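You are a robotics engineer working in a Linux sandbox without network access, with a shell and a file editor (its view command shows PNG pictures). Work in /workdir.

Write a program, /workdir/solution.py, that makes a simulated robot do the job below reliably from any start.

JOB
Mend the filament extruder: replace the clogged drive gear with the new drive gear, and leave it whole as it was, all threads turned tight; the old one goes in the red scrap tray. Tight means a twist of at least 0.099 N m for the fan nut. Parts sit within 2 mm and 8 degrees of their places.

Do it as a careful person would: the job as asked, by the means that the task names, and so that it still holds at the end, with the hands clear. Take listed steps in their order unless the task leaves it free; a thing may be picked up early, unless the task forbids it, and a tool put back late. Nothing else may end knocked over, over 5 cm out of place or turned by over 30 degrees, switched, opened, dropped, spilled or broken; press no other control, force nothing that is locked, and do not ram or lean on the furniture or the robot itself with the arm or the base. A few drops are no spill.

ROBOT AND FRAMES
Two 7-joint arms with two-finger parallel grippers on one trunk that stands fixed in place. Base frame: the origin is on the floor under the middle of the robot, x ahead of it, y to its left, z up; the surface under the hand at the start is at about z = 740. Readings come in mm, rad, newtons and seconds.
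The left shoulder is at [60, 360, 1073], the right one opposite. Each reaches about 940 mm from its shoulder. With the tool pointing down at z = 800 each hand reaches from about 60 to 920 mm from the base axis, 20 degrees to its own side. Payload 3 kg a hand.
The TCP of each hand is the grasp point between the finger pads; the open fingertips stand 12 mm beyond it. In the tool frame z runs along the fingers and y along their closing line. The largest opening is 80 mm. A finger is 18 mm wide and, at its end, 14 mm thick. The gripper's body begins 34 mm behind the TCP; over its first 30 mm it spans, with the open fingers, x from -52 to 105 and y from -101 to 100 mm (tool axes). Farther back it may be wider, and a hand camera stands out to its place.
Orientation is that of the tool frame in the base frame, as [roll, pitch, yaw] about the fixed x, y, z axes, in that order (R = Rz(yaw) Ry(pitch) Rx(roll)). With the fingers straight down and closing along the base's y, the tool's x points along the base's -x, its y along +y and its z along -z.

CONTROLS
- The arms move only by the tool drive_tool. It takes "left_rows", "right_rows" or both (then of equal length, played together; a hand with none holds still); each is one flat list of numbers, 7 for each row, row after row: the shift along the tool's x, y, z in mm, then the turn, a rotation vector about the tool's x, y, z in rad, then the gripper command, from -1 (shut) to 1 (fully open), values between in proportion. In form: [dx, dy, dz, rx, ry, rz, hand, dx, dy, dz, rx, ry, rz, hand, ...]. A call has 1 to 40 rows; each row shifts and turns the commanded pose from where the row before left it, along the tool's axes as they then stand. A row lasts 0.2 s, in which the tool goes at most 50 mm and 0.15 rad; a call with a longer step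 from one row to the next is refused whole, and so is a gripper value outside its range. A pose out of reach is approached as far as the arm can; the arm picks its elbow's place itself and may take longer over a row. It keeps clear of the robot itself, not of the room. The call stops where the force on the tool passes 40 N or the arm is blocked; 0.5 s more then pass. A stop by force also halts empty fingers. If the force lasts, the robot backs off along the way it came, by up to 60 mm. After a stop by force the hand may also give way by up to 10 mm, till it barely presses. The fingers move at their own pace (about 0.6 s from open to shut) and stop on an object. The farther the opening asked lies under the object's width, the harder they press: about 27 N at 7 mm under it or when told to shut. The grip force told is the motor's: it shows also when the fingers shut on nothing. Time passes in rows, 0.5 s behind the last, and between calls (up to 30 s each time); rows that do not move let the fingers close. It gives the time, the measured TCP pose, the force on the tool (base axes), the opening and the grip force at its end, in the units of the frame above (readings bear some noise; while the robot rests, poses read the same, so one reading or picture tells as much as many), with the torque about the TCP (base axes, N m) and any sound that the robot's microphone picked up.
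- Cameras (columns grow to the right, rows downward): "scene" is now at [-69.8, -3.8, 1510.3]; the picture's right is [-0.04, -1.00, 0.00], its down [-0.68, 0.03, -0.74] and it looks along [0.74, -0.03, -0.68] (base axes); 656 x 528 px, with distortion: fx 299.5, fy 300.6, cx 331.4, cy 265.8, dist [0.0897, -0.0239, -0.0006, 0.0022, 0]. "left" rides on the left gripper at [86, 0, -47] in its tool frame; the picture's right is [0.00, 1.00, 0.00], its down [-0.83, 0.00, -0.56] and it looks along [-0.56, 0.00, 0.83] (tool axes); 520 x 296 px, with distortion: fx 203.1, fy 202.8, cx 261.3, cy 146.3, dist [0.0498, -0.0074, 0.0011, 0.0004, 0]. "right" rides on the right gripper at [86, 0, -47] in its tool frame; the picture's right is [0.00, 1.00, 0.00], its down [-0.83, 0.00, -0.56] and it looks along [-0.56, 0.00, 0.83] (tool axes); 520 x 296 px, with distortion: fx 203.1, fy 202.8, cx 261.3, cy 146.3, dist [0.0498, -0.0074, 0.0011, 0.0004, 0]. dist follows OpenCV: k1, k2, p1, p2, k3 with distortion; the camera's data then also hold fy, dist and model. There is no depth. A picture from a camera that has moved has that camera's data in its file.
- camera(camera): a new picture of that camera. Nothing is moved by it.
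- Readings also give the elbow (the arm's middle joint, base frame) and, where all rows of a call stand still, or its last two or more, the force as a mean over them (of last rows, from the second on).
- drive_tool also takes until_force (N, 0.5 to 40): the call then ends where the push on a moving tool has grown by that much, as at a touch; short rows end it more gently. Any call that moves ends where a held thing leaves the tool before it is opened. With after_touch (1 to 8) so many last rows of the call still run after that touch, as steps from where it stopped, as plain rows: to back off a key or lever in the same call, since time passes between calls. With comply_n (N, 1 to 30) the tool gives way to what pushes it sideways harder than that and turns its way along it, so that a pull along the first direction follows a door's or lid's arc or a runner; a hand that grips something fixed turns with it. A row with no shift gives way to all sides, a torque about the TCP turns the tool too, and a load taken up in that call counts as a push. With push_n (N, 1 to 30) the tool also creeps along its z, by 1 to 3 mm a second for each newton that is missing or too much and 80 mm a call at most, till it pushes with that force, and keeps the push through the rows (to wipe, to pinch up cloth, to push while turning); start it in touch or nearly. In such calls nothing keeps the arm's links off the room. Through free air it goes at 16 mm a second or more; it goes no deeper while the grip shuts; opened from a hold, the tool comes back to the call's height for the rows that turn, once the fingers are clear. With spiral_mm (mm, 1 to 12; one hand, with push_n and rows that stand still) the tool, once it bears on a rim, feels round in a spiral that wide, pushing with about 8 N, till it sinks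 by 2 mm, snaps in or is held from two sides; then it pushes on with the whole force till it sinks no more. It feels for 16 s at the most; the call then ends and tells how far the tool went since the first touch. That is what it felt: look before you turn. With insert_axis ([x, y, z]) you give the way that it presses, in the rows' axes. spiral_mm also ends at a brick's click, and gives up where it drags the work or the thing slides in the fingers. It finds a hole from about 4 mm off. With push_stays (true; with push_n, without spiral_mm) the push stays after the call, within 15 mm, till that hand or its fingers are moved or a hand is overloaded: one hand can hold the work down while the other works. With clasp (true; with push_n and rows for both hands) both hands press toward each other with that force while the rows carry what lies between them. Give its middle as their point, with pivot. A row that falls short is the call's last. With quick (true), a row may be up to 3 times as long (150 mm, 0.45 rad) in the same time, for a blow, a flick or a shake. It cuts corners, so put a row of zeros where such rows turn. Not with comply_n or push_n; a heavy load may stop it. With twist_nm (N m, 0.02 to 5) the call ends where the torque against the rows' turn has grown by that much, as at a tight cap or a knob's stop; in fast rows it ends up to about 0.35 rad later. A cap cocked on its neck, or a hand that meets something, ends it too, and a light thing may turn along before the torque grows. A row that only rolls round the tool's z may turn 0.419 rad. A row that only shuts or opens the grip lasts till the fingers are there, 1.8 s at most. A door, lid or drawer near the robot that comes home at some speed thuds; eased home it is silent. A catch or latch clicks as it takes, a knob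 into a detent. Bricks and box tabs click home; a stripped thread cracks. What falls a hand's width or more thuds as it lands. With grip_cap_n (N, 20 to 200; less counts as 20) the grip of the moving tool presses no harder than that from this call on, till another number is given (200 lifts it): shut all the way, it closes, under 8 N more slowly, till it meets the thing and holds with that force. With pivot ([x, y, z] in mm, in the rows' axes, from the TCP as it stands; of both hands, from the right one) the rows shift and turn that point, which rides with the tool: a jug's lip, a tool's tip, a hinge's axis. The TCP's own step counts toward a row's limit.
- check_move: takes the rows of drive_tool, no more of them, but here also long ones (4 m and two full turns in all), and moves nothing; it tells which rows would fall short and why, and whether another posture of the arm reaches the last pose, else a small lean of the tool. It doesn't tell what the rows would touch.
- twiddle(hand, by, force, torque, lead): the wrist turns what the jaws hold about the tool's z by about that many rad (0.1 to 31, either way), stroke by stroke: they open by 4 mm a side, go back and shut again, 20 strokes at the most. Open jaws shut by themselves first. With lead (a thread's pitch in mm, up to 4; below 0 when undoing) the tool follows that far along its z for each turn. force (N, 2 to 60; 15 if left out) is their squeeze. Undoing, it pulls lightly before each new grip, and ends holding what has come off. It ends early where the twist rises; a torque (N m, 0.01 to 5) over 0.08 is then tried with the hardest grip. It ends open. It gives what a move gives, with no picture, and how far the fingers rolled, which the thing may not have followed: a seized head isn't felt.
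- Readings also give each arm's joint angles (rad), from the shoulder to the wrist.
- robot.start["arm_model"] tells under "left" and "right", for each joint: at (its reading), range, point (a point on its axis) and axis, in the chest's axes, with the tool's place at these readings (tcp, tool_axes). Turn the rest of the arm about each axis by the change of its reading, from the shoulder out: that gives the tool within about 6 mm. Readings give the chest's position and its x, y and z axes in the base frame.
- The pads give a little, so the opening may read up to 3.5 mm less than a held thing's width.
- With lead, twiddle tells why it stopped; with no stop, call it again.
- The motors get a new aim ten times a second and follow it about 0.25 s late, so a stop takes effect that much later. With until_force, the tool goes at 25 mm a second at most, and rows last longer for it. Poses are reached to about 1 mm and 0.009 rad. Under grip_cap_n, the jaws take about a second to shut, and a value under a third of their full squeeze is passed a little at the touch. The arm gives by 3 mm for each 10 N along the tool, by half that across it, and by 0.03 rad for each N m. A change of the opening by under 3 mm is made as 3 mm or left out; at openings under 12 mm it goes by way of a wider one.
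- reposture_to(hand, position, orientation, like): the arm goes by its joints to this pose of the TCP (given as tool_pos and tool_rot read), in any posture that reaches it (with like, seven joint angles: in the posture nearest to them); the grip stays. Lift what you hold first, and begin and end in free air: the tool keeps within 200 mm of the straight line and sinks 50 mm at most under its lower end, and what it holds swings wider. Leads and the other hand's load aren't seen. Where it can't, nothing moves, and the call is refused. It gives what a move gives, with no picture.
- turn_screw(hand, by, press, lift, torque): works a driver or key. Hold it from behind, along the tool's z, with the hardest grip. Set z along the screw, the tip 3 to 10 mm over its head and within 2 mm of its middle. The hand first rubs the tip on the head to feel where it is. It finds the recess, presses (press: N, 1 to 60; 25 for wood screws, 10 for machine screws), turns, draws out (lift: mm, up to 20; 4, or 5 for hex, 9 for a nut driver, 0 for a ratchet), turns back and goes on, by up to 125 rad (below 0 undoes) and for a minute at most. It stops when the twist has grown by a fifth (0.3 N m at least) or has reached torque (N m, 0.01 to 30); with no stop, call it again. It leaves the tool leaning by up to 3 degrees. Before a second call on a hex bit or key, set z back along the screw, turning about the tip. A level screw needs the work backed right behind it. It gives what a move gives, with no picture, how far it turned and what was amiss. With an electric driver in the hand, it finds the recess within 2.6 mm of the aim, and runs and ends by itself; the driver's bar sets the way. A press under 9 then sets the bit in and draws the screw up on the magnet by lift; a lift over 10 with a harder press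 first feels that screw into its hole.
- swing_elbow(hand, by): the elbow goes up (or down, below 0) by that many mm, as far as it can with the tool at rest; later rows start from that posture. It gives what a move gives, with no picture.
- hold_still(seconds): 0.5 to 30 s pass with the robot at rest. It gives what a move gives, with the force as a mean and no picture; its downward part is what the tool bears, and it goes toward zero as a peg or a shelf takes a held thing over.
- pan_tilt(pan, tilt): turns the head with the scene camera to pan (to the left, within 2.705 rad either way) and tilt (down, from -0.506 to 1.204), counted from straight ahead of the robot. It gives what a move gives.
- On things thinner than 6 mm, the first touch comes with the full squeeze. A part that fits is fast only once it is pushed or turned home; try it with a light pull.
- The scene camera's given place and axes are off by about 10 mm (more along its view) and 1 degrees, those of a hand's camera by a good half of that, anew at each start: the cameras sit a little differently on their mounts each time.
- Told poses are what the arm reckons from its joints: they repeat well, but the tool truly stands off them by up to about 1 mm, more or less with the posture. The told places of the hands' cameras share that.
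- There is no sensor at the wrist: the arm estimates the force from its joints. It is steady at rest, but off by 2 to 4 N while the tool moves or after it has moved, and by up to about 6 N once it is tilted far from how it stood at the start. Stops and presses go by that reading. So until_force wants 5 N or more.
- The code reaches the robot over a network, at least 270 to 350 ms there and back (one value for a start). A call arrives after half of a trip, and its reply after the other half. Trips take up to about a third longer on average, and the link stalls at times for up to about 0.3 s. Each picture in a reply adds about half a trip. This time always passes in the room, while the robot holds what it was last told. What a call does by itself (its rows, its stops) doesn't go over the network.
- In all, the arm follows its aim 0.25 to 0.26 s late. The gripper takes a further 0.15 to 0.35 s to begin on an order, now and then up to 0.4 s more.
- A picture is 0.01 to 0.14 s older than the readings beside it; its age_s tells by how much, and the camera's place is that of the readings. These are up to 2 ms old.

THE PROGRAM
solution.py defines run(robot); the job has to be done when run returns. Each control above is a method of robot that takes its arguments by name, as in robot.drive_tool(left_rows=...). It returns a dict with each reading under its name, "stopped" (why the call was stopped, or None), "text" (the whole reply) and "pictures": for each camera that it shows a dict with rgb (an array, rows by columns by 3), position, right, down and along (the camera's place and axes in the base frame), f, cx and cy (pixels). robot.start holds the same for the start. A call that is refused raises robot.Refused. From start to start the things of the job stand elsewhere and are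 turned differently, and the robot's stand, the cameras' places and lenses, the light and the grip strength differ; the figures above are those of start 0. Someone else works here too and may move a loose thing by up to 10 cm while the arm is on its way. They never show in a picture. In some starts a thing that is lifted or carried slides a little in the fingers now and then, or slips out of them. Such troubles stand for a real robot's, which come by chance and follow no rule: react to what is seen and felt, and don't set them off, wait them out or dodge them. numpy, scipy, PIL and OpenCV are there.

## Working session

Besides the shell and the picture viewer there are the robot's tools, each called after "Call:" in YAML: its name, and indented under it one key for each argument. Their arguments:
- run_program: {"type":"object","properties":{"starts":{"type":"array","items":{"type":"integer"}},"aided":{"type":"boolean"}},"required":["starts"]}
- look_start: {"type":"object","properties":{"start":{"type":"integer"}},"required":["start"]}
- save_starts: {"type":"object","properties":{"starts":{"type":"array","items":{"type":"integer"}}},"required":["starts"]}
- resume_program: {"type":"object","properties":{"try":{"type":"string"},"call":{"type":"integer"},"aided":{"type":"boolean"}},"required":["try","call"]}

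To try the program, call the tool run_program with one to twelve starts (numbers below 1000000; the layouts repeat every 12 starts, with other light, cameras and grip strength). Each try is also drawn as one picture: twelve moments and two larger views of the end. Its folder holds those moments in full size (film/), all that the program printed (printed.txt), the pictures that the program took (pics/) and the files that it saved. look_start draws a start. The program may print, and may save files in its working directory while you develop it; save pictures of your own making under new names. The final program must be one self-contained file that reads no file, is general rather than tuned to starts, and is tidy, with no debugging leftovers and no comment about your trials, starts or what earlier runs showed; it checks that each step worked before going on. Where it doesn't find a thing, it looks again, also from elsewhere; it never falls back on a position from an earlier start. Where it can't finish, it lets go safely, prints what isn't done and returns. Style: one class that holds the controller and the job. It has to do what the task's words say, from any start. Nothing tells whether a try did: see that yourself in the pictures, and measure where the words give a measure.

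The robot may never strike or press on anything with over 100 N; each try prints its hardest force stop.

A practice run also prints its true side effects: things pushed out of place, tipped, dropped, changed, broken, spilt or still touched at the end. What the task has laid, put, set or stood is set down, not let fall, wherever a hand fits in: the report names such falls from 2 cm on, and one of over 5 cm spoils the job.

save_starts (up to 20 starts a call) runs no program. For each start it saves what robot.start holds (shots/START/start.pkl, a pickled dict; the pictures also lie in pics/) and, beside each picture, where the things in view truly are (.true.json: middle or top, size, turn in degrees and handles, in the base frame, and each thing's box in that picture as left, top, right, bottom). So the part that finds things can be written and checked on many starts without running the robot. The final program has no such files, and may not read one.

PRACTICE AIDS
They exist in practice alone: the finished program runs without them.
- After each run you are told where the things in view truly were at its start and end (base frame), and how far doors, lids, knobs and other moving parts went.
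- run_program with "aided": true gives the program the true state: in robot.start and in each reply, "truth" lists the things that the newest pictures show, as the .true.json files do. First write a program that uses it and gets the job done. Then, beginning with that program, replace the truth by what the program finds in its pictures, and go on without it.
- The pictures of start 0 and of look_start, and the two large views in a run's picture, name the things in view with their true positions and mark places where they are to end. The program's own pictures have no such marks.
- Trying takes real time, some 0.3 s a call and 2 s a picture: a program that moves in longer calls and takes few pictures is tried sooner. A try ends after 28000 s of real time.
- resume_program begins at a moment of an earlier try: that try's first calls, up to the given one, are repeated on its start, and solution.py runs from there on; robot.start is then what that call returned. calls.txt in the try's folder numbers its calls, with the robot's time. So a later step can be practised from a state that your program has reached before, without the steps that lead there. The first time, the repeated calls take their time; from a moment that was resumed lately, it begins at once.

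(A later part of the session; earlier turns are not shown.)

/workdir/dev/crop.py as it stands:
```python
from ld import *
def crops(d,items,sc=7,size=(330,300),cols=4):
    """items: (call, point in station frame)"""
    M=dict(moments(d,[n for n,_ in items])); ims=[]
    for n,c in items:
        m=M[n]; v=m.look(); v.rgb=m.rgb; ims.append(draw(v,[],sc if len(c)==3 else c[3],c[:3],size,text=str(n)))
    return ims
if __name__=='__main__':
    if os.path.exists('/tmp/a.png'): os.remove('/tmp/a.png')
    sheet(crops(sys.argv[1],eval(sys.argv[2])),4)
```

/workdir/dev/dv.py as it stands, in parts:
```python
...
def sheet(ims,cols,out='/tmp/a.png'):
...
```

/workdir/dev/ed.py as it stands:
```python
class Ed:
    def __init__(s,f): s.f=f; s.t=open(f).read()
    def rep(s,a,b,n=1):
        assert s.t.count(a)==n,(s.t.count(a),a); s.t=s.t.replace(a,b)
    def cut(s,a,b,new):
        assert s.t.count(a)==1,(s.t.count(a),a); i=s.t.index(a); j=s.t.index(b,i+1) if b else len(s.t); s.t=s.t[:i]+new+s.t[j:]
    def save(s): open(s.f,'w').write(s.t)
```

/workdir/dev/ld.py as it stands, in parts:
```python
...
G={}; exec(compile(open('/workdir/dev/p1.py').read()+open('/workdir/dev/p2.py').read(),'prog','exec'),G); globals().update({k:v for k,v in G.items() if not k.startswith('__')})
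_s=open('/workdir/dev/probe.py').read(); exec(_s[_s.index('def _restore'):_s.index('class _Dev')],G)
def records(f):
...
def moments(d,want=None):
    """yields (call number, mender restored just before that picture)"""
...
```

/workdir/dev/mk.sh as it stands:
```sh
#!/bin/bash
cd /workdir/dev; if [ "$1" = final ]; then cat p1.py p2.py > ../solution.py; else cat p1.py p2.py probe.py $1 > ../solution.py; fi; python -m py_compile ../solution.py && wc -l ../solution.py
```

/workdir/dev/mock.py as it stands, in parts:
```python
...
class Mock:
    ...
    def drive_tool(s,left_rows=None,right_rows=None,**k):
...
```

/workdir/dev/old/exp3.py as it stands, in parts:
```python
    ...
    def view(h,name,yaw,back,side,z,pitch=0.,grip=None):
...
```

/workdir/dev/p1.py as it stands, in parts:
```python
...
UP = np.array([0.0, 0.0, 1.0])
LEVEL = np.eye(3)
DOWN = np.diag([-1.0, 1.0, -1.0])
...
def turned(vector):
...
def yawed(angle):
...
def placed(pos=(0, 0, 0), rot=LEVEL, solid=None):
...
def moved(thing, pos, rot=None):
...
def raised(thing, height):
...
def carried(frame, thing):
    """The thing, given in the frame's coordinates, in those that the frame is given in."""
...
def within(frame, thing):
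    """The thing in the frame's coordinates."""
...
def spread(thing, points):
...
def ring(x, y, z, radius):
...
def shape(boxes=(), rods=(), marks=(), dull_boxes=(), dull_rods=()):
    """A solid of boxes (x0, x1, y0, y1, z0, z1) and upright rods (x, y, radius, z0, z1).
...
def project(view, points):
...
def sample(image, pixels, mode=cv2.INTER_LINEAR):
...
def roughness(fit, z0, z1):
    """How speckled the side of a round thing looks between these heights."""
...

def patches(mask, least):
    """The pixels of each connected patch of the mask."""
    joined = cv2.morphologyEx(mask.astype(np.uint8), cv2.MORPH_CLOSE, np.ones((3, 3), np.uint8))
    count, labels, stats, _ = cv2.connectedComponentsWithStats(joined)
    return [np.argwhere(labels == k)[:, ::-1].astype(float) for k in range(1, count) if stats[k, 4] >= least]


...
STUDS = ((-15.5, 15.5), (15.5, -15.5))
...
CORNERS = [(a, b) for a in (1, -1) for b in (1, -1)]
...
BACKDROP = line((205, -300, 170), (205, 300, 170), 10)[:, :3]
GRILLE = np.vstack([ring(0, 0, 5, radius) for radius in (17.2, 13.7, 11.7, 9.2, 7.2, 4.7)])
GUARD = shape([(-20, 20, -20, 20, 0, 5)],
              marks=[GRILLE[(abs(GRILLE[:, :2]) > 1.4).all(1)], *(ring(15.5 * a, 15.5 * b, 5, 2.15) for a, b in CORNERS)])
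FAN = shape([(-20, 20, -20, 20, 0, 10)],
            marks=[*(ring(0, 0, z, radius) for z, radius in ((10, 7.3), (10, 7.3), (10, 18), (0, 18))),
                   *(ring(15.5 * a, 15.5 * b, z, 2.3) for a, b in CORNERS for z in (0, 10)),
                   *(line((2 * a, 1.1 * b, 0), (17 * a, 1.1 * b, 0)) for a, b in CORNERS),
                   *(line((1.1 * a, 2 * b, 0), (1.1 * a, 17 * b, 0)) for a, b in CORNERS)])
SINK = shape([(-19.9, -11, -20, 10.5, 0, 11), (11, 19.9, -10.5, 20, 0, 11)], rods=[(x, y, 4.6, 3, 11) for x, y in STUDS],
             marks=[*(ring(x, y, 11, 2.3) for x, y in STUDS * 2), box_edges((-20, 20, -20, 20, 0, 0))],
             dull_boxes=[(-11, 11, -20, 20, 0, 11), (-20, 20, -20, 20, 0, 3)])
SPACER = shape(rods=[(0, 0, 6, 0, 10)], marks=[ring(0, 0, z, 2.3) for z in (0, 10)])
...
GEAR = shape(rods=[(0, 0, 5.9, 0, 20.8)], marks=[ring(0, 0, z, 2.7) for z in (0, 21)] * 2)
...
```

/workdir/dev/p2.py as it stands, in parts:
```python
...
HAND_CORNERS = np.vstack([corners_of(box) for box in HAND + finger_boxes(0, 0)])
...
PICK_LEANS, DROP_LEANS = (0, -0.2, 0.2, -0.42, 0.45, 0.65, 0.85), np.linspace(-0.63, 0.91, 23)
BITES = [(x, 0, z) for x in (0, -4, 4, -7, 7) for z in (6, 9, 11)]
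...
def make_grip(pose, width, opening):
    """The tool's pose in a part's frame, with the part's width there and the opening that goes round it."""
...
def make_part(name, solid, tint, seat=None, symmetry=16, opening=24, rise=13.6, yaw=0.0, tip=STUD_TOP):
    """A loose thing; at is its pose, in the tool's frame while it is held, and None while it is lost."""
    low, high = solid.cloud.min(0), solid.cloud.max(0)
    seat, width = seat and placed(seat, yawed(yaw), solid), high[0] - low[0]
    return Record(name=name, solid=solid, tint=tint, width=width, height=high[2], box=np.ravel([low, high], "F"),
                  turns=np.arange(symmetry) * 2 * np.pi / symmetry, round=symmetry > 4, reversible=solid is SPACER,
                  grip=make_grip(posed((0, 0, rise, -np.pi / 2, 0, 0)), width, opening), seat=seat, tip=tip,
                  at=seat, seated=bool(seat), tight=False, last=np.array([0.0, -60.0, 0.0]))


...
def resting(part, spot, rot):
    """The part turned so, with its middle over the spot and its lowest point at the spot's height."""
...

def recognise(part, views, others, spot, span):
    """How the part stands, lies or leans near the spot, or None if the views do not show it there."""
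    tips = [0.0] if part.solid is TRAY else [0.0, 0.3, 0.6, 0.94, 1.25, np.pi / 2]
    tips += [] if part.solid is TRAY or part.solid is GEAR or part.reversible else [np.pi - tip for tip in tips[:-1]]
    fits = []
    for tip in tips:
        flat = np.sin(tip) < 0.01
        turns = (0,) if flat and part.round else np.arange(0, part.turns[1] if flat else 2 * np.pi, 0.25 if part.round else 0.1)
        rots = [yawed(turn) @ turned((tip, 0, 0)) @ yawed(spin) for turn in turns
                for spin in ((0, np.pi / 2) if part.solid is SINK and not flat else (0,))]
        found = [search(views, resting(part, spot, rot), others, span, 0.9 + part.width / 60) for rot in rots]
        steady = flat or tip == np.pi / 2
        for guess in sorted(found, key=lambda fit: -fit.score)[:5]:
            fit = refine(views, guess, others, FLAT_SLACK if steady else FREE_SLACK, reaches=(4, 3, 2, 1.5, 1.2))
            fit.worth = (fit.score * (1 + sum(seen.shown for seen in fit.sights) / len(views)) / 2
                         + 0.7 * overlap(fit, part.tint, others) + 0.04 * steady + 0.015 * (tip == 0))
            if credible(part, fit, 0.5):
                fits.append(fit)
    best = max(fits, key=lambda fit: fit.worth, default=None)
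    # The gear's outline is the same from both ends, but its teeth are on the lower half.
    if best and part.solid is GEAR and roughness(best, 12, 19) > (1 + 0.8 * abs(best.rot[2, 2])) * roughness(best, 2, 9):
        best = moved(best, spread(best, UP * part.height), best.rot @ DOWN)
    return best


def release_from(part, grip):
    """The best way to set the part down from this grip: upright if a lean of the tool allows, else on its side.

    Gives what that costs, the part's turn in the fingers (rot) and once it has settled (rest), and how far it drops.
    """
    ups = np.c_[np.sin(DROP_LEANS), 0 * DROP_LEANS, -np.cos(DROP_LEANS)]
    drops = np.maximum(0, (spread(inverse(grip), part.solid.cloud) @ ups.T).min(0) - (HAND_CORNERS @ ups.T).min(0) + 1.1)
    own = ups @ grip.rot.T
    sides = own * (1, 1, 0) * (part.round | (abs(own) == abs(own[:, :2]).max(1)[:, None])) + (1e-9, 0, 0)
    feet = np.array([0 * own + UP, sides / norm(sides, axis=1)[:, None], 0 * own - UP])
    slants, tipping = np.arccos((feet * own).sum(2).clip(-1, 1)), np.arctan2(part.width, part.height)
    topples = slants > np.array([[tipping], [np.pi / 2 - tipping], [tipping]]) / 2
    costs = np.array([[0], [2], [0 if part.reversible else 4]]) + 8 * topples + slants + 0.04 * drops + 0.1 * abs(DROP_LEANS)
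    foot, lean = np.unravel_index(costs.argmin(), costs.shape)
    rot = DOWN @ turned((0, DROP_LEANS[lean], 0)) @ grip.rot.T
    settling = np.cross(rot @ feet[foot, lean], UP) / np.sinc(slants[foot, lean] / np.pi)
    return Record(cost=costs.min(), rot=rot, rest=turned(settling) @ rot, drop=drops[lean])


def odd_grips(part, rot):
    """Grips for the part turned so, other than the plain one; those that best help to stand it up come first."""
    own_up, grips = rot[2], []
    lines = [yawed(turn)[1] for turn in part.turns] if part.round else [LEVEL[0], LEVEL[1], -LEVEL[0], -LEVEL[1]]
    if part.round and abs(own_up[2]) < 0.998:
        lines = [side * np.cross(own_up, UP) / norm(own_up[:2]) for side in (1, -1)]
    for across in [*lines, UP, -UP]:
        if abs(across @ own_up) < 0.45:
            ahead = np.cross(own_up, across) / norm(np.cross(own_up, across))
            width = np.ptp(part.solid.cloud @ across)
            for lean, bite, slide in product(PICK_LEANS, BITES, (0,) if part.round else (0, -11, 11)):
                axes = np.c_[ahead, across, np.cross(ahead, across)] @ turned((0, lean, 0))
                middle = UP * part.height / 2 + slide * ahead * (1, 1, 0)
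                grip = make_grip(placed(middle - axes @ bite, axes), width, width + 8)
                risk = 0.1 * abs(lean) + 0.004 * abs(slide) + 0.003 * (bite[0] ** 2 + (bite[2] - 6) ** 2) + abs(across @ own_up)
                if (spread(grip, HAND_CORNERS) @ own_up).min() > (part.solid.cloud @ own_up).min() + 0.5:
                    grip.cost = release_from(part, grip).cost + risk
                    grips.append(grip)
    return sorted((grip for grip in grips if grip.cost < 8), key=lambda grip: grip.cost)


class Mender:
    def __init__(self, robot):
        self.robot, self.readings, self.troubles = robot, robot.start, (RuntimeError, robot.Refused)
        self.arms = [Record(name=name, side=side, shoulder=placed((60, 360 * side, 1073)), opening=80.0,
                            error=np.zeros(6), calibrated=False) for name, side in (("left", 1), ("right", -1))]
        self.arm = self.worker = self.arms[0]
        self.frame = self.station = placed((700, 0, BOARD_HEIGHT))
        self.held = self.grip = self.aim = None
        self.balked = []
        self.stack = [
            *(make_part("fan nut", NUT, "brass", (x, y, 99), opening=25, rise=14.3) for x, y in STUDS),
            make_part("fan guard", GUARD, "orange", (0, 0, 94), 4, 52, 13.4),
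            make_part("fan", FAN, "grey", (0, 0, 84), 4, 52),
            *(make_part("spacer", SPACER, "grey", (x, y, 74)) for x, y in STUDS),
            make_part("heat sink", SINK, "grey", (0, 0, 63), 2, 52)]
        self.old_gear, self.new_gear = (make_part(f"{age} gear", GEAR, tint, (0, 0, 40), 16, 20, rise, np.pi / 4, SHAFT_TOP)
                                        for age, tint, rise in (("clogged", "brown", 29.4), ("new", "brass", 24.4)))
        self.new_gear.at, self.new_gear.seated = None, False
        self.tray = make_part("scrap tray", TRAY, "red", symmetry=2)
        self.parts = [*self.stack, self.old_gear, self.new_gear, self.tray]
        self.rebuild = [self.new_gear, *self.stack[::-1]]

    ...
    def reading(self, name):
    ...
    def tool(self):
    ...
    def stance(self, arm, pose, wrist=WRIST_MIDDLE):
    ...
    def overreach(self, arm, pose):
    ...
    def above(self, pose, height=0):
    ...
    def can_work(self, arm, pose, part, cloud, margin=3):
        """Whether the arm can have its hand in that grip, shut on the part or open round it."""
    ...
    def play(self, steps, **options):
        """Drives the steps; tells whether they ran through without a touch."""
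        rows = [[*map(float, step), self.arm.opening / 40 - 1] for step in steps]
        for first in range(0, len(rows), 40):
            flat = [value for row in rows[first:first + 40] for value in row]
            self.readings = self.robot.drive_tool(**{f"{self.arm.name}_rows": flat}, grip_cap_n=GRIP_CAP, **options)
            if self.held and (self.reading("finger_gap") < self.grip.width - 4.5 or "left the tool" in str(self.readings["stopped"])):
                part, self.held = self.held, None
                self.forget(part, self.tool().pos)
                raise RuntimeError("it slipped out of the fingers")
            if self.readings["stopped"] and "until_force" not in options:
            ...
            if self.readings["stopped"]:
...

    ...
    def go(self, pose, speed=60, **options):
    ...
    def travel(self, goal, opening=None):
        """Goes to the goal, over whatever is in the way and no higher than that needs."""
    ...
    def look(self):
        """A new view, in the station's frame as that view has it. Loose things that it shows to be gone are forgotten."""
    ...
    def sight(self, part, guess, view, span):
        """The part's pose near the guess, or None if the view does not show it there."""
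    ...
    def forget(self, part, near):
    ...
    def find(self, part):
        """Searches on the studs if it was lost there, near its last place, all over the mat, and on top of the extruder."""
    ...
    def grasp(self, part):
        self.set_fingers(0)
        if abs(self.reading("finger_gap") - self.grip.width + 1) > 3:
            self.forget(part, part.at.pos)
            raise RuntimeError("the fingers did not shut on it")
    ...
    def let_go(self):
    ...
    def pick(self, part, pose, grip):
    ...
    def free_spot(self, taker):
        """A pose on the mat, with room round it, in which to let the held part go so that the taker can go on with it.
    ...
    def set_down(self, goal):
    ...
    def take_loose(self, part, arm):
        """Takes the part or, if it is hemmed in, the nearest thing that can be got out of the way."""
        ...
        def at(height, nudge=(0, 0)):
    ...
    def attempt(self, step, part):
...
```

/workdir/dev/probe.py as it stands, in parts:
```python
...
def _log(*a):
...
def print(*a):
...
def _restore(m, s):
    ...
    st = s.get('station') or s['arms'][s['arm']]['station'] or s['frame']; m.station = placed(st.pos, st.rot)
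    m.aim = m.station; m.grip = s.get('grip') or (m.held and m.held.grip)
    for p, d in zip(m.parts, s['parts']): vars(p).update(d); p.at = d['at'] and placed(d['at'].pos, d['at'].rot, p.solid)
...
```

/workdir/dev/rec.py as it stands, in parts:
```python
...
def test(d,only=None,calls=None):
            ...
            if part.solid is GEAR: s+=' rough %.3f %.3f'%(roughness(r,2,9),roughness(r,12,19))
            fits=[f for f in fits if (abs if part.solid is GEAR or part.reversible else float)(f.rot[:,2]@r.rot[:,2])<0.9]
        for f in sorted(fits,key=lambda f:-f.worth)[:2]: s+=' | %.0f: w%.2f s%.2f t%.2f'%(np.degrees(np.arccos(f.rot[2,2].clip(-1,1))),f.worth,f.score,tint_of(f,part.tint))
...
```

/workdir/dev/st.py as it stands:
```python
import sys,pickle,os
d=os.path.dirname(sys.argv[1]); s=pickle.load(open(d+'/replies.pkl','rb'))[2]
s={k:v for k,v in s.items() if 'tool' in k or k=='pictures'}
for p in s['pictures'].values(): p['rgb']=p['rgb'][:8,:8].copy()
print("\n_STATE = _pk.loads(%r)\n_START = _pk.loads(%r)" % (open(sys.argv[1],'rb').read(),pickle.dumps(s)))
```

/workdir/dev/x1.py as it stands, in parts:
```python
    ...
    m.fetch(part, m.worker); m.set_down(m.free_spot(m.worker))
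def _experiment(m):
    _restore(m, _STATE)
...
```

```bash
cd /workdir/dev; python - <<'E'
from ed import Ed
e=Ed('x1.py')
e.cut('def _experiment',None,'''def _toss(m, part):
    cloud = m.cloud(part)
    grip = next(g for g in odd_grips(part, part.at.rot) if np.arcsin(carried(part.at, g).rot[2, 0]) > 0.8 and m.can_work(m.arm, carried(part.at, g), part, cloud, 1.5))
    m.pick(part, part.at, grip)
    m.travel(placed((40, 130, 75), yawed(-1.3) @ DOWN @ turned((0, -1.15, 0)))); m.let_go(); m.go(m.above(m.tool(), 30)); m.forget(part, np.array((40., 130, 0))); m.find(part)
def _experiment(m):
    _restore(m, _STATE)
    guard, sink, spacer = m.stack[2], m.stack[6], m.stack[4]
    for job in ((_toss, guard), (_fake, sink), (_fake, sink), (_right, sink)):
        _log('JOB', job[0].__name__, job[1].name)
        if not job[1].at: m.attempt(m.find, job[1])
        def step(part): job[0](m, part)
        if job[1].at: m.attempt(step, job[1])
''')
e.save()
E
./mk.sh "/tmp/st.py x1.py"
```

```text
1357 ../solution.py
```

Call:
resume_program:
  try: "015_start20"
  call: 239
  aided: true

```text
start 20: the program crashed; ended at 440 s after 0 calls; force stops 0; side effects: none; picture: runs/018_start20/film.png
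truly, at the start (base frame, mm): new drive gear middle [659.0, 100.0, 758.0], turned -73.0 degrees; heat sink middle [715.0, 30.0, 816.0], turned -90.0 degrees; nylon spacer middle [730.0, 14.0, 827.0], turned -90.0 degrees; nylon spacer middle [699.0, 45.0, 827.0], turned -90.0 degrees; cooling fan middle [715.0, 30.0, 837.0], turned -90.0 degrees; fan guard middle [715.0, 30.0, 844.0], turned -90.0 degrees; fan nut middle [730.0, 14.0, 853.0], turned -90.0 degrees; fan nut middle [699.0, 45.0, 853.0], turned -90.0 degrees; red scrap tray top [794.0, -92.0, 752.0], turned 70.0 degrees; extruder motor middle [690.0, 19.0, 801.0], turned -90.0 degrees
truly, at the end (base frame, mm): new drive gear middle [658.0, 99.0, 758.0], turned -73.0 degrees; heat sink middle [634.0, 250.0, 753.0], turned -90.0 degrees; nylon spacer middle [753.0, 209.0, 753.0], turned -90.0 degrees; nylon spacer middle [634.0, 178.0, 753.0], turned -90.0 degrees; cooling fan middle [693.0, 200.0, 753.0], turned -90.0 degrees; fan guard middle [754.0, 149.0, 750.0], turned -90.0 degrees; fan nut middle [664.0, 149.0, 754.0], turned -146.0 degrees; fan nut middle [705.0, 119.0, 754.0], turned 103.0 degrees; clogged drive gear middle [793.0, -92.0, 762.0], turned -65.0 degrees; red scrap tray top [793.0, -93.0, 752.0], turned 70.0 degrees; scrap tray middle [793.0, -93.0, 759.0], turned 70.0 degrees; teal kit board middle [754.0, 29.0, 762.0], turned -90.0 degrees; extruder motor middle [689.0, 18.0, 801.0], turned -90.0 degrees; extruder leaflet middle [1019.0, -193.0, 873.0], turned -90.0 degrees; band t-shirt middle [1026.0, 150.0, 775.0], its own corners (two of the hem, then the upper outer ends) [[945.0, 154.0, 742.0], [1021.0, 173.0, 741.0], [1042.0, 51.0, 741.0], [965.0, 223.0, 743.0]],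 the middle of its top edge [1118.0, 97.0, 742.0], 17% lying open
Traceback (most recent call last):
  File "solution.py", line 1331, in run
    try: (_experiment(m) if '_experiment' in globals() else m.run())
          ~~~~~~~~~~~^^^
  File "solution.py", line 1357, in _experiment
    if job[1].at: m.attempt(step, job[1])
                  ~~~~~~~~~^^^^^^^^^^^^^^
  File "solution.py", line 1327, in attempt
    return super().attempt(step, part)
           ~~~~~~~~~~~~~~~^^^^^^^^^^^^
  File "solution.py", line 1196, in attempt
    step(part)
    ~~~~^^^^^^
  File "solution.py", line 1356, in step
    def step(part): job[0](m, part)
                    ~~~~~~^^^^^^^^^
  File "solution.py", line 1347, in _toss
    grip = next(g for g in odd_grips(part, part.at.rot) if np.arcsin(carried(part.at, g).rot[2, 0]) > 0.8 and m.can_work(m.arm, carried(part.at, g), part, cloud, 1.5))
StopIteration
```

```bash
cd /workdir/runs; grep -E "JOB|PRINT|ODD|EXAM|recog|other|SIGHT|SLID|GONE|>>|Error" 018_start20/log.txt | cut -c1-200 | head -50
```

```text
JOB _toss fan guard
```

```bash
cd /workdir/dev; grep -E "fan guard|heat sink" -B1 ../runs/015_start20/log.txt | grep -E "look|guard|sink" | cut -c1-90 | grep -B1 -E "sight|hold" | grep -v "^--" | paste - - | awk '{print $1,$0}' | cut -c1-6,85-170 | head -20
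```

```text
150   irm fan guard d [-0.   -0.05 -0.11] turn [ 0.  0. -0.] score 0.68 n 316 TRUE shi
hold  16 TRUE shi	    154 look [-0.75  0.15 -0.04] [-2.15 -1.31 -1.53] score 0.76 n 406
sight 343 tint 0.9	    202 look [-0.92  0.47  0.03] [-0.46 -0.01  0.58] score 0.56 n 47
hold  65 TRUE shi	    hold slid heat sink d [-0.16 -0.01 -0.39] turn [-0.   -0.01  0.  ] sco
206   heat sink pos [-79.69 218.55   0.04] rot [-0.  0.  0.] score 0.64 n 192 tint 1.0
259   heat sink pos [-79.93 220.41   0.01] rot [-0.  0.  0.] score 0.63 n 193 tint 1.0
262   eat sink pos [-79.88 219.71  -0.02] rot [-0. -0.  0.] score 0.56 n 190 tint 0.9
267   irm heat sink d [0.02 0.   0.03] turn [-0. -0.  0.] score 0.46 n 167 TRUE shift 
hold  47 n 167 TR	    327 look [-0.71  0.07 -0.35] [-2.6  -0.85 -1.25] score 0.75 n 392
sight 343 tint 0.9	    330 look [-0.77  0.02 -0.1 ] [-2.71 -0.62 -0.78] score 0.67 n 150
sight 343 tint 0.9	    335 look [-0.23 -0.08 -0.08] [-1.64  0.37  0.97] score 0.63 n 512
hold  16 TRUE shi	    hold slid fan guard d [-0.31 -0.02 -0.22] turn [ 0. -0.  0.] score 0.6
```

```bash
cd /workdir/dev; python - <<'E'
from crop import *
if os.path.exists('/tmp/a.png'): os.remove('/tmp/a.png')
ims=crops('../runs/015_start20',[(330,(40,119,3,4.2)),(327,(40,119,3,4.5)),(262,(-80,220,5,4.2))],size=(440,400))
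sheet(ims,3)
E
```

```text
(no output)
```

View /tmp/a.png

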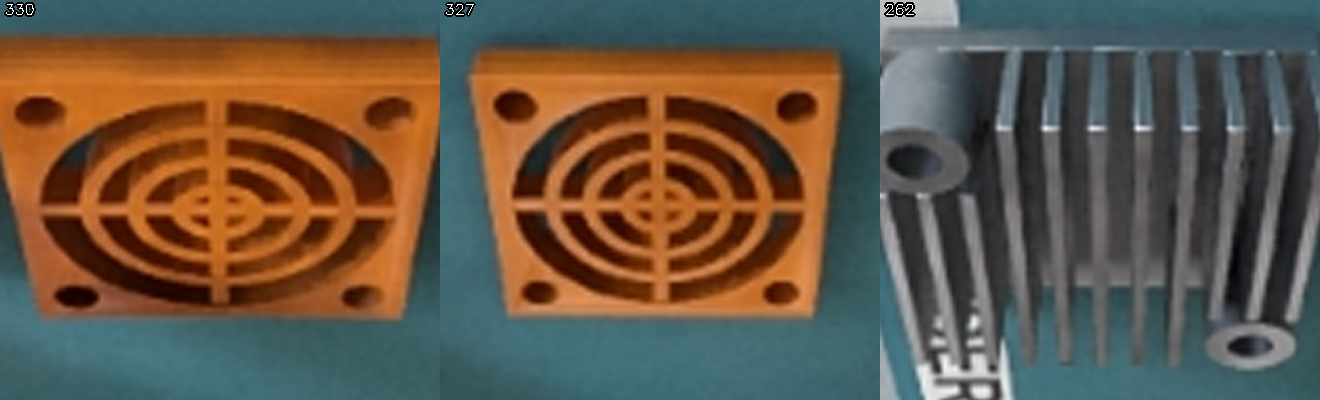

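```bash
cd /workdir/dev; cat > /tmp/e7.py <<'E'
import sys; sys.path.insert(0,'/workdir/dev')
from ed import Ed
e=Ed('p1.py')
e.cut('GRILLE = ','FAN = shape(','''GRILLE = np.vstack([ring(0, 0, z, radius) for radius in (17.2, 13.7, 11.7, 9.2, 7.2, 4.7) for z in (0, 5)])
GUARD = shape([(-20, 20, -20, 20, 0, 5)],
              marks=[GRILLE[(abs(GRILLE[:, :2]) > 1.4).all(1)], *(ring(15.5 * a, 15.5 * b, z, 2.15) for a, b in CORNERS for z in (0, 5))])
''')
e.rep("marks=[*(ring(x, y, 11, 2.3) for x, y in STUDS * 2), box_edges","marks=[*(ring(x, y, z, 2.3) for x, y in STUDS * 2 for z in (0, 11)), box_edges")
e.rep('''def patches(mask, least):''','''def hub_contrast(fit):
    """Over the views that show a face of the fan: whether its hub is light where the top is, and dark where the bottom is."""
    total = 0
    for seen in fit.sights:
        eye = within(fit, seen.view).pos - UP * 5
        hub, rim = (np.median(sample(seen.view.image, project(seen.view, spread(fit, ring(0, 0, 10 * (eye[2] > 0), radius)[None, :, :3]))))
                    for radius in (4, 19))
        total += eye[2] / norm(eye) * (np.log((hub + 5) / (rim + 5)) - 0.55)
    return total


def patches(mask, least):''')
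e.save()
e=Ed('p2.py')
e.rep("reversible=solid is SPACER","reversible=solid is SPACER or solid is GUARD")
e.cut("    # The gear's outline is","\n\n\ndef release_from",'''    return moved(best, spread(best, UP * part.height), best.rot @ DOWN) if best and ends_mistaken(best) else best''')
e.rep('''def recognise(part''','''def ends_mistaken(fit):
    """Tells the ends of parts whose outline does not: the gear has its teeth below, the fan a light hub on top."""
    if fit.solid is GEAR:
        return roughness(fit, 12, 19) > (1 + 0.8 * abs(fit.rot[2, 2])) * roughness(fit, 2, 9)
    return fit.solid is FAN and hub_contrast(fit) < 0


def recognise(part''')
e.save()
e=Ed('rec.py')
e.rep("            fits=[f for f in fits if (abs","            if part.solid is FAN: s+=' hub %.2f'%hub_contrast(r)\n            fits=[f for f in fits if (abs")
e.save()
E
python /tmp/e7.py; python rec.py 017_start20 fan; cat > /tmp/t6.py <<'E'
import sys,glob,re; sys.path.insert(0,'/workdir/dev')
from ld import *
for d in sorted(glob.glob('../runs/015*')):
    L=open(d+'/log.txt').read(); n=[int(k) for k in re.findall(r'(\d+) look.*\n\s+sight fan pos',L)][:1]
    for n,m in moments(d,n):
        p=m.stack[3]; v=m.look(); f=m.sight(p,p.at,v,4); e=within(f,v).pos; print(d[-7:],'%.2f'%(hub_contrast(f)/(e[2]/norm(e))+.55),end='; ')
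E
python /tmp/t6.py
cat > inj.py <<'E'

_P = 0.2
class _Dev(_Dev):
    def follow(s, stances, speed, **o):
        if not hasattr(s, 'rng'):
            s.rng = np.random.default_rng(int(abs(np.dot(s.robot.start['left_tool_pos'], (10, 1000, 100000))) + s.robot.start['pictures']['left']['rgb'].sum())); s.drops = 0
        if s.held and len(stances) > 4 and s.grip is s.held.grip and s.drops < 4 and s.rng.random() < _P:
            s.drops += 1; k = s.rng.integers(2, len(stances)); tumble = s.rng.random() < 0.65
            super().follow(stances[:k], speed)
            if tumble:
                t = s.tool(); t = placed(t.pos, t.rot @ turned((0, s.rng.uniform(0.5, 1.0), 0))); t = s.above(t, s.rng.uniform(5, 30))
                if s.overreach(s.arm, t) < 0 and t.pos[2] < 130: super().follow([s.stance(s.arm, raised(s.tool(), t.pos[2] - s.tool().pos[2]), s.reading('joint angles')[6]), s.stance(s.arm, t, s.reading('joint angles')[6])], speed)
            _log('INJECT', s.held.name, 'at', s.tool().pos, 'lean %.2f' % np.arcsin(s.tool().rot[2, 0]))
            w = (s.grip.width + 6) / 40 - 1
            s.readings = s.robot.drive_tool(**{s.arm.name + '_rows': [0., 0, 0, 0, 0, 0, w] * 4 + [0., 0, 0, 0, 0, 0, -1] * 5})
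            return s.play([np.zeros(6)])
        return super().follow(stances, speed, **o)
    def put_on(s, part):
        if part.solid is SINK and not hasattr(s, 'faked') and not s.held and s.rng.random() < 0.35:
            s.faked = 1
            for _ in range(2):
                mid = spread(part.at, UP * part.height / 2); rot = part.at.rot @ turned((np.pi, 0, 0)) if abs(part.at.rot[2, 2]) > 0.9 else yawed(np.pi) @ part.at.rot
                part.at = resting(part, mid * (1, 1, 0), rot); _log('FAKE', part.name, rot[:, 2]); s.take_loose(part, s.worker); s.set_down(s.free_spot(s.arm))
        return super().put_on(part)
E
./mk.sh inj.py; OMP_NUM_THREADS=1 timeout 500 python mock.py 4 2>&1 | tail -20
```

```text
017_start20 141 fan TRUE tilt 90 off 14 | tilt 90 axis [-0.39 -0.92] w 1.13 sc 0.45 tint 0.97 d [ 0. -1. -0.] hub 0.75 | 90: w1.06 s0.38 t0.97 | 90: w1.06 s0.38 t0.97
017_start20 159 fan TRUE tilt 180 off 2 | tilt 180 axis [-0.  0.] w 1.10 sc 0.49 tint 1.00 d [ 1. -0. -1.] hub 0.94 | 0: w1.08 s0.45 t0.99 | 0: w1.07 s0.45 t0.99
017_start20 177 fan TRUE tilt 90 off 15 | tilt 90 axis [0.39 0.92] w 1.13 sc 0.46 tint 0.97 d [ 1. -0. -0.] hub 0.65 | 90: w1.07 s0.40 t0.97 | 90: w1.07 s0.40 t0.97
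017_start20 195 fan TRUE tilt 0 off 1 | tilt 0 axis [ 0. -0.] w 1.20 sc 0.58 tint 0.99 d [ 0. -0. -1.] hub 1.18 | 180: w1.03 s0.42 t0.99 | 180: w1.03 s0.42 t0.99
start20 1.18; start21 0.95; start22 1.16; start23 1.12; start24 1.07; start25 1.03; start26 1.11; start27 1.25; start28 1.10; start29 1.04; start30 1.04; _start7 1.07; 1372 ../solution.py
   MOCK fall spacer 25.0
spacer: it slipped out of the fingers
   MOCK fall spacer 25.0
spacer: it slipped out of the fingers
   MOCK fall heat sink 114.0
heat sink: it slipped out of the fingers
   MOCK HIT [ -23.   23. -102.  102.  -66.  -36.] [[-14.05  15.89 106.  ]] [ 0.1 -0.  69.3] 853.2
   MOCK HIT [ -23.   23. -102.  102.  -66.  -36.] [[-14.05  15.89 106.  ]] [ 0.1 -0.  69.3] 853.2
   MOCK HIT [ -23.   23. -102.  102.  -66.  -36.] [[-14.05  15.89 106.  ]] [ 0.1 -0.  69.3] 853.2
   MOCK fall clogged 53.9
clogged gear: it slipped out of the fingers
clogged gear: no hand can take it as it lies
clogged gear: no hand can take it as it lies
clogged gear: no hand can take it as it lies
clogged gear: no hand can take it as it lies
clogged gear: no hand can take it as it lies
clogged gear: no hand can take it as it lies
clogged gear: no hand can take it as it lies
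Giving up: the clogged gear keeps failing. Not done: scrap clogged gear, put on new gear, put on heat sink, put on spacer, put on spacer, put on fan, put on fan guard, put on fan nut, put on fan nut.
t 483 hits 3 [('fan nut', [-80.1, 219.8, 0.0], np.float64(1.0)), ('fan nut', [-29.9, 219.8, 0.0], np.float64(1.0)), ('fan guard', [30.1, 220.0, 0.0], np.float64(1.0)), ('cooling fan', [-79.9, 160.1, 0.0], np.float64(1.0)), ('spacer', [-18.7, 112.1, 0.0], np.float64(1.0)), ('spacer', [-9.9, 114.2, 0.0], np.float64(1.0)), ('heat sink', [9.8, 37.5, 0.0], np.float64(1.0)), ('clogged', [-0.1, -150.5, 0.0], np.float64(1.0)), ('new gear', [-99.0, -142.0, 0.0], np.float64(1.0))] in tray [49.4 27.5  0. ]
```

```bash
cd /workdir/dev; cat > /tmp/e8.py <<'E'
import sys; sys.path.insert(0,'/workdir/dev')
from ed import Ed
e=Ed('p2.py')
e.cut("    own_up, grips = rot[2], []","def","""    own_up, grips = rot[2], []
    square = [LEVEL[0], LEVEL[1], -LEVEL[0], -LEVEL[1]]
    if part.round and abs(own_up[2]) < 0.998:
        square = [side * np.cross(own_up, UP) / norm(own_up[:2]) for side in (1, -1)]
    # Fingers that shut askew on a thing turn it, so those grips are a last resort.
    lines = [(across, 0) for across in (*square, UP, -UP)]
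    lines += [(yawed(turn)[0] @ rot, 0 if part.round and abs(own_up[2]) > 0.998 else 4) for turn in np.arange(16) * np.pi / 8]
    for across, skew in lines:
        if abs(across @ own_up) < 0.45:
            ahead = np.cross(own_up, across) / norm(np.cross(own_up, across))
            width = np.ptp(part.solid.cloud @ across)
            for lean, bite, slide in product(PICK_LEANS, BITES, (0,) if part.round or skew else (0, -11, 11)):
                axes = np.c_[ahead, across, np.cross(ahead, across)] @ turned((0, lean, 0))
                middle = UP * part.height / 2 + slide * ahead * (1, 1, 0)
                grip = make_grip(placed(middle - axes @ bite, axes), width, width + 8)
                risk = 0.1 * abs(lean) + 0.004 * abs(slide) + 0.003 * (bite[0] ** 2 + (bite[2] - 6) ** 2) + abs(across @ own_up)
                if (spread(grip, HAND_CORNERS) @ own_up).min() > (part.solid.cloud @ own_up).min() + 0.5:
                    grip.cost = release_from(part, grip).cost + risk + skew * (1 + width / part.width / 4)
                    grips.append(grip)
    return sorted(grips, key=lambda grip: grip.cost)


class Mender:
    """)
e.rep('''        if abs(self.reading("finger_gap") - self.grip.width + 1) > 3:
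''','''        self.gap = self.reading("finger_gap")
        least = part.width if self.grip is part.grip else min(part.width, part.height)
        if not least - 4 < self.gap < self.grip.width + 2:
''')
e.rep('self.reading("finger_gap") < self.grip.width - 4.5','self.reading("finger_gap") < self.gap - 3.5')
e.rep('self.held = self.grip = self.aim = None','self.held = self.grip = self.gap = self.aim = None')
e.save()
e=Ed('probe.py'); e.rep("m.aim = m.station;","m.aim = m.station; m.gap = m.held and m.held.width - 1;"); e.save()
E
python /tmp/e8.py; grep -n -A3 "^class Mender" p2.py
(OMP_NUM_THREADS=1 python plan2.py 1 240 > /tmp/mc1.txt) & OMP_NUM_THREADS=1 python plan2.py 2 240 > /tmp/mc2.txt; wait; grep -hv "guard.*tip 3.1" /tmp/mc[12].txt > /tmp/mc.txt; wc -l < /tmp/mc.txt; grep -o "'\(ok.\|NO[A-Z]*\|LOOP\)'" /tmp/mc.txt| sort | uniq -c; grep "NO\|LOOP" /tmp/mc.txt | head -40
```

```text
139:class Mender:
140-    def __init__(self, robot):
141-        self.robot, self.readings, self.troubles = robot, robot.start, (RuntimeError, robot.Refused)
142-        self.arms = [Record(name=name, side=side, shoulder=placed((60, 360 * side, 1073)), opening=80.0,
768
     16 'NOPICK'
      3 'NOSPOT'
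    737 'okl'
     12 'okr'
9 spacer [5, 37] tip 0.0 [0. 0.] ['NOPICK'] 2s
1 spacer [21, 39] tip 1.6 [-0.7 -0.8] ['NOPICK'] 1s
1 heat sink [-9, 55] tip 3.1  ['l4.0', 'NOSPOT'] 8s
7 spacer [40, 22] tip 0.0 [0. 0.] ['NOPICK'] 2s
8 spacer [2, 39] tip 1.6 [0.8 0.5] ['NOPICK'] 2s
4 spacer [2, 38] tip 0.0 [0. 0.] ['NOPICK'] 2s
4 new gear [-40, -29] tip 1.6 [0.1 1. ] ['NOPICK'] 4s
4 spacer [-3, 47] tip 0.0 [0. 0.] ['NOPICK'] 2s
1 heat sink [15, 78] tip 3.1  ['l4.0', 'NOSPOT'] 7s
4 spacer [-15, 45] tip 0.0 [0. 0.] ['NOPICK'] 2s
2 new gear [-50, 20] tip 1.6 [ 0.5 -0.8] ['NOPICK'] 3s
10 new gear [-55, -30] tip 1.6 [ 1.  -0.3] ['NOPICK'] 3s
11 new gear [-36, -38] tip 1.6 [-0.8 -0.5] ['NOPICK'] 2s
9 spacer [10, 34] tip 1.6 [-0.1 -1. ] ['NOPICK'] 2s
2 new gear [-54, 20] tip 1.6 [0.3 1. ] ['NOPICK'] 3s
6 spacer [-47, 26] tip 1.6 [-1.  -0.3] ['NOPICK'] 3s
4 fan nut [0, 38] tip 1.6 [-0.9 -0.5] ['NOPICK'] 4s
3 new gear [10, -84] tip 1.6 [-1.  -0.1] ['NOPICK'] 2s
1 heat sink [12, 62] tip 3.1  ['l4.0', 'NOSPOT'] 8s
```

```bash
cd /workdir/dev; ./mk.sh inj.py; OMP_NUM_THREADS=1 timeout 500 python mock.py 9 2>&1 | grep -v "HIT" | cut -c1-250 | tail -8
```

```text
1377 ../solution.py
spacer: no hand can take it as it lies
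spacer: no hand can take it as it lies
spacer: no hand can take it as it lies
spacer: no hand can take it as it lies
spacer: no hand can take it as it lies
spacer: no hand can take it as it lies
Giving up: the spacer keeps failing. Not done: put on spacer, put on spacer, put on fan, put on fan guard, put on fan nut, put on fan nut.
t 602 hits 6 [('fan nut', [-80.0, 220.1, 0.0], np.float64(1.0)), ('fan nut', [-29.9, 220.0, 0.0], np.float64(1.0)), ('fan guard', [30.1, 219.8, 0.0], np.float64(1.0)), ('cooling fan', [-79.9, 160.1, 0.0], np.float64(1.0)), ('spacer', [-19.4, 137.3, 0
```

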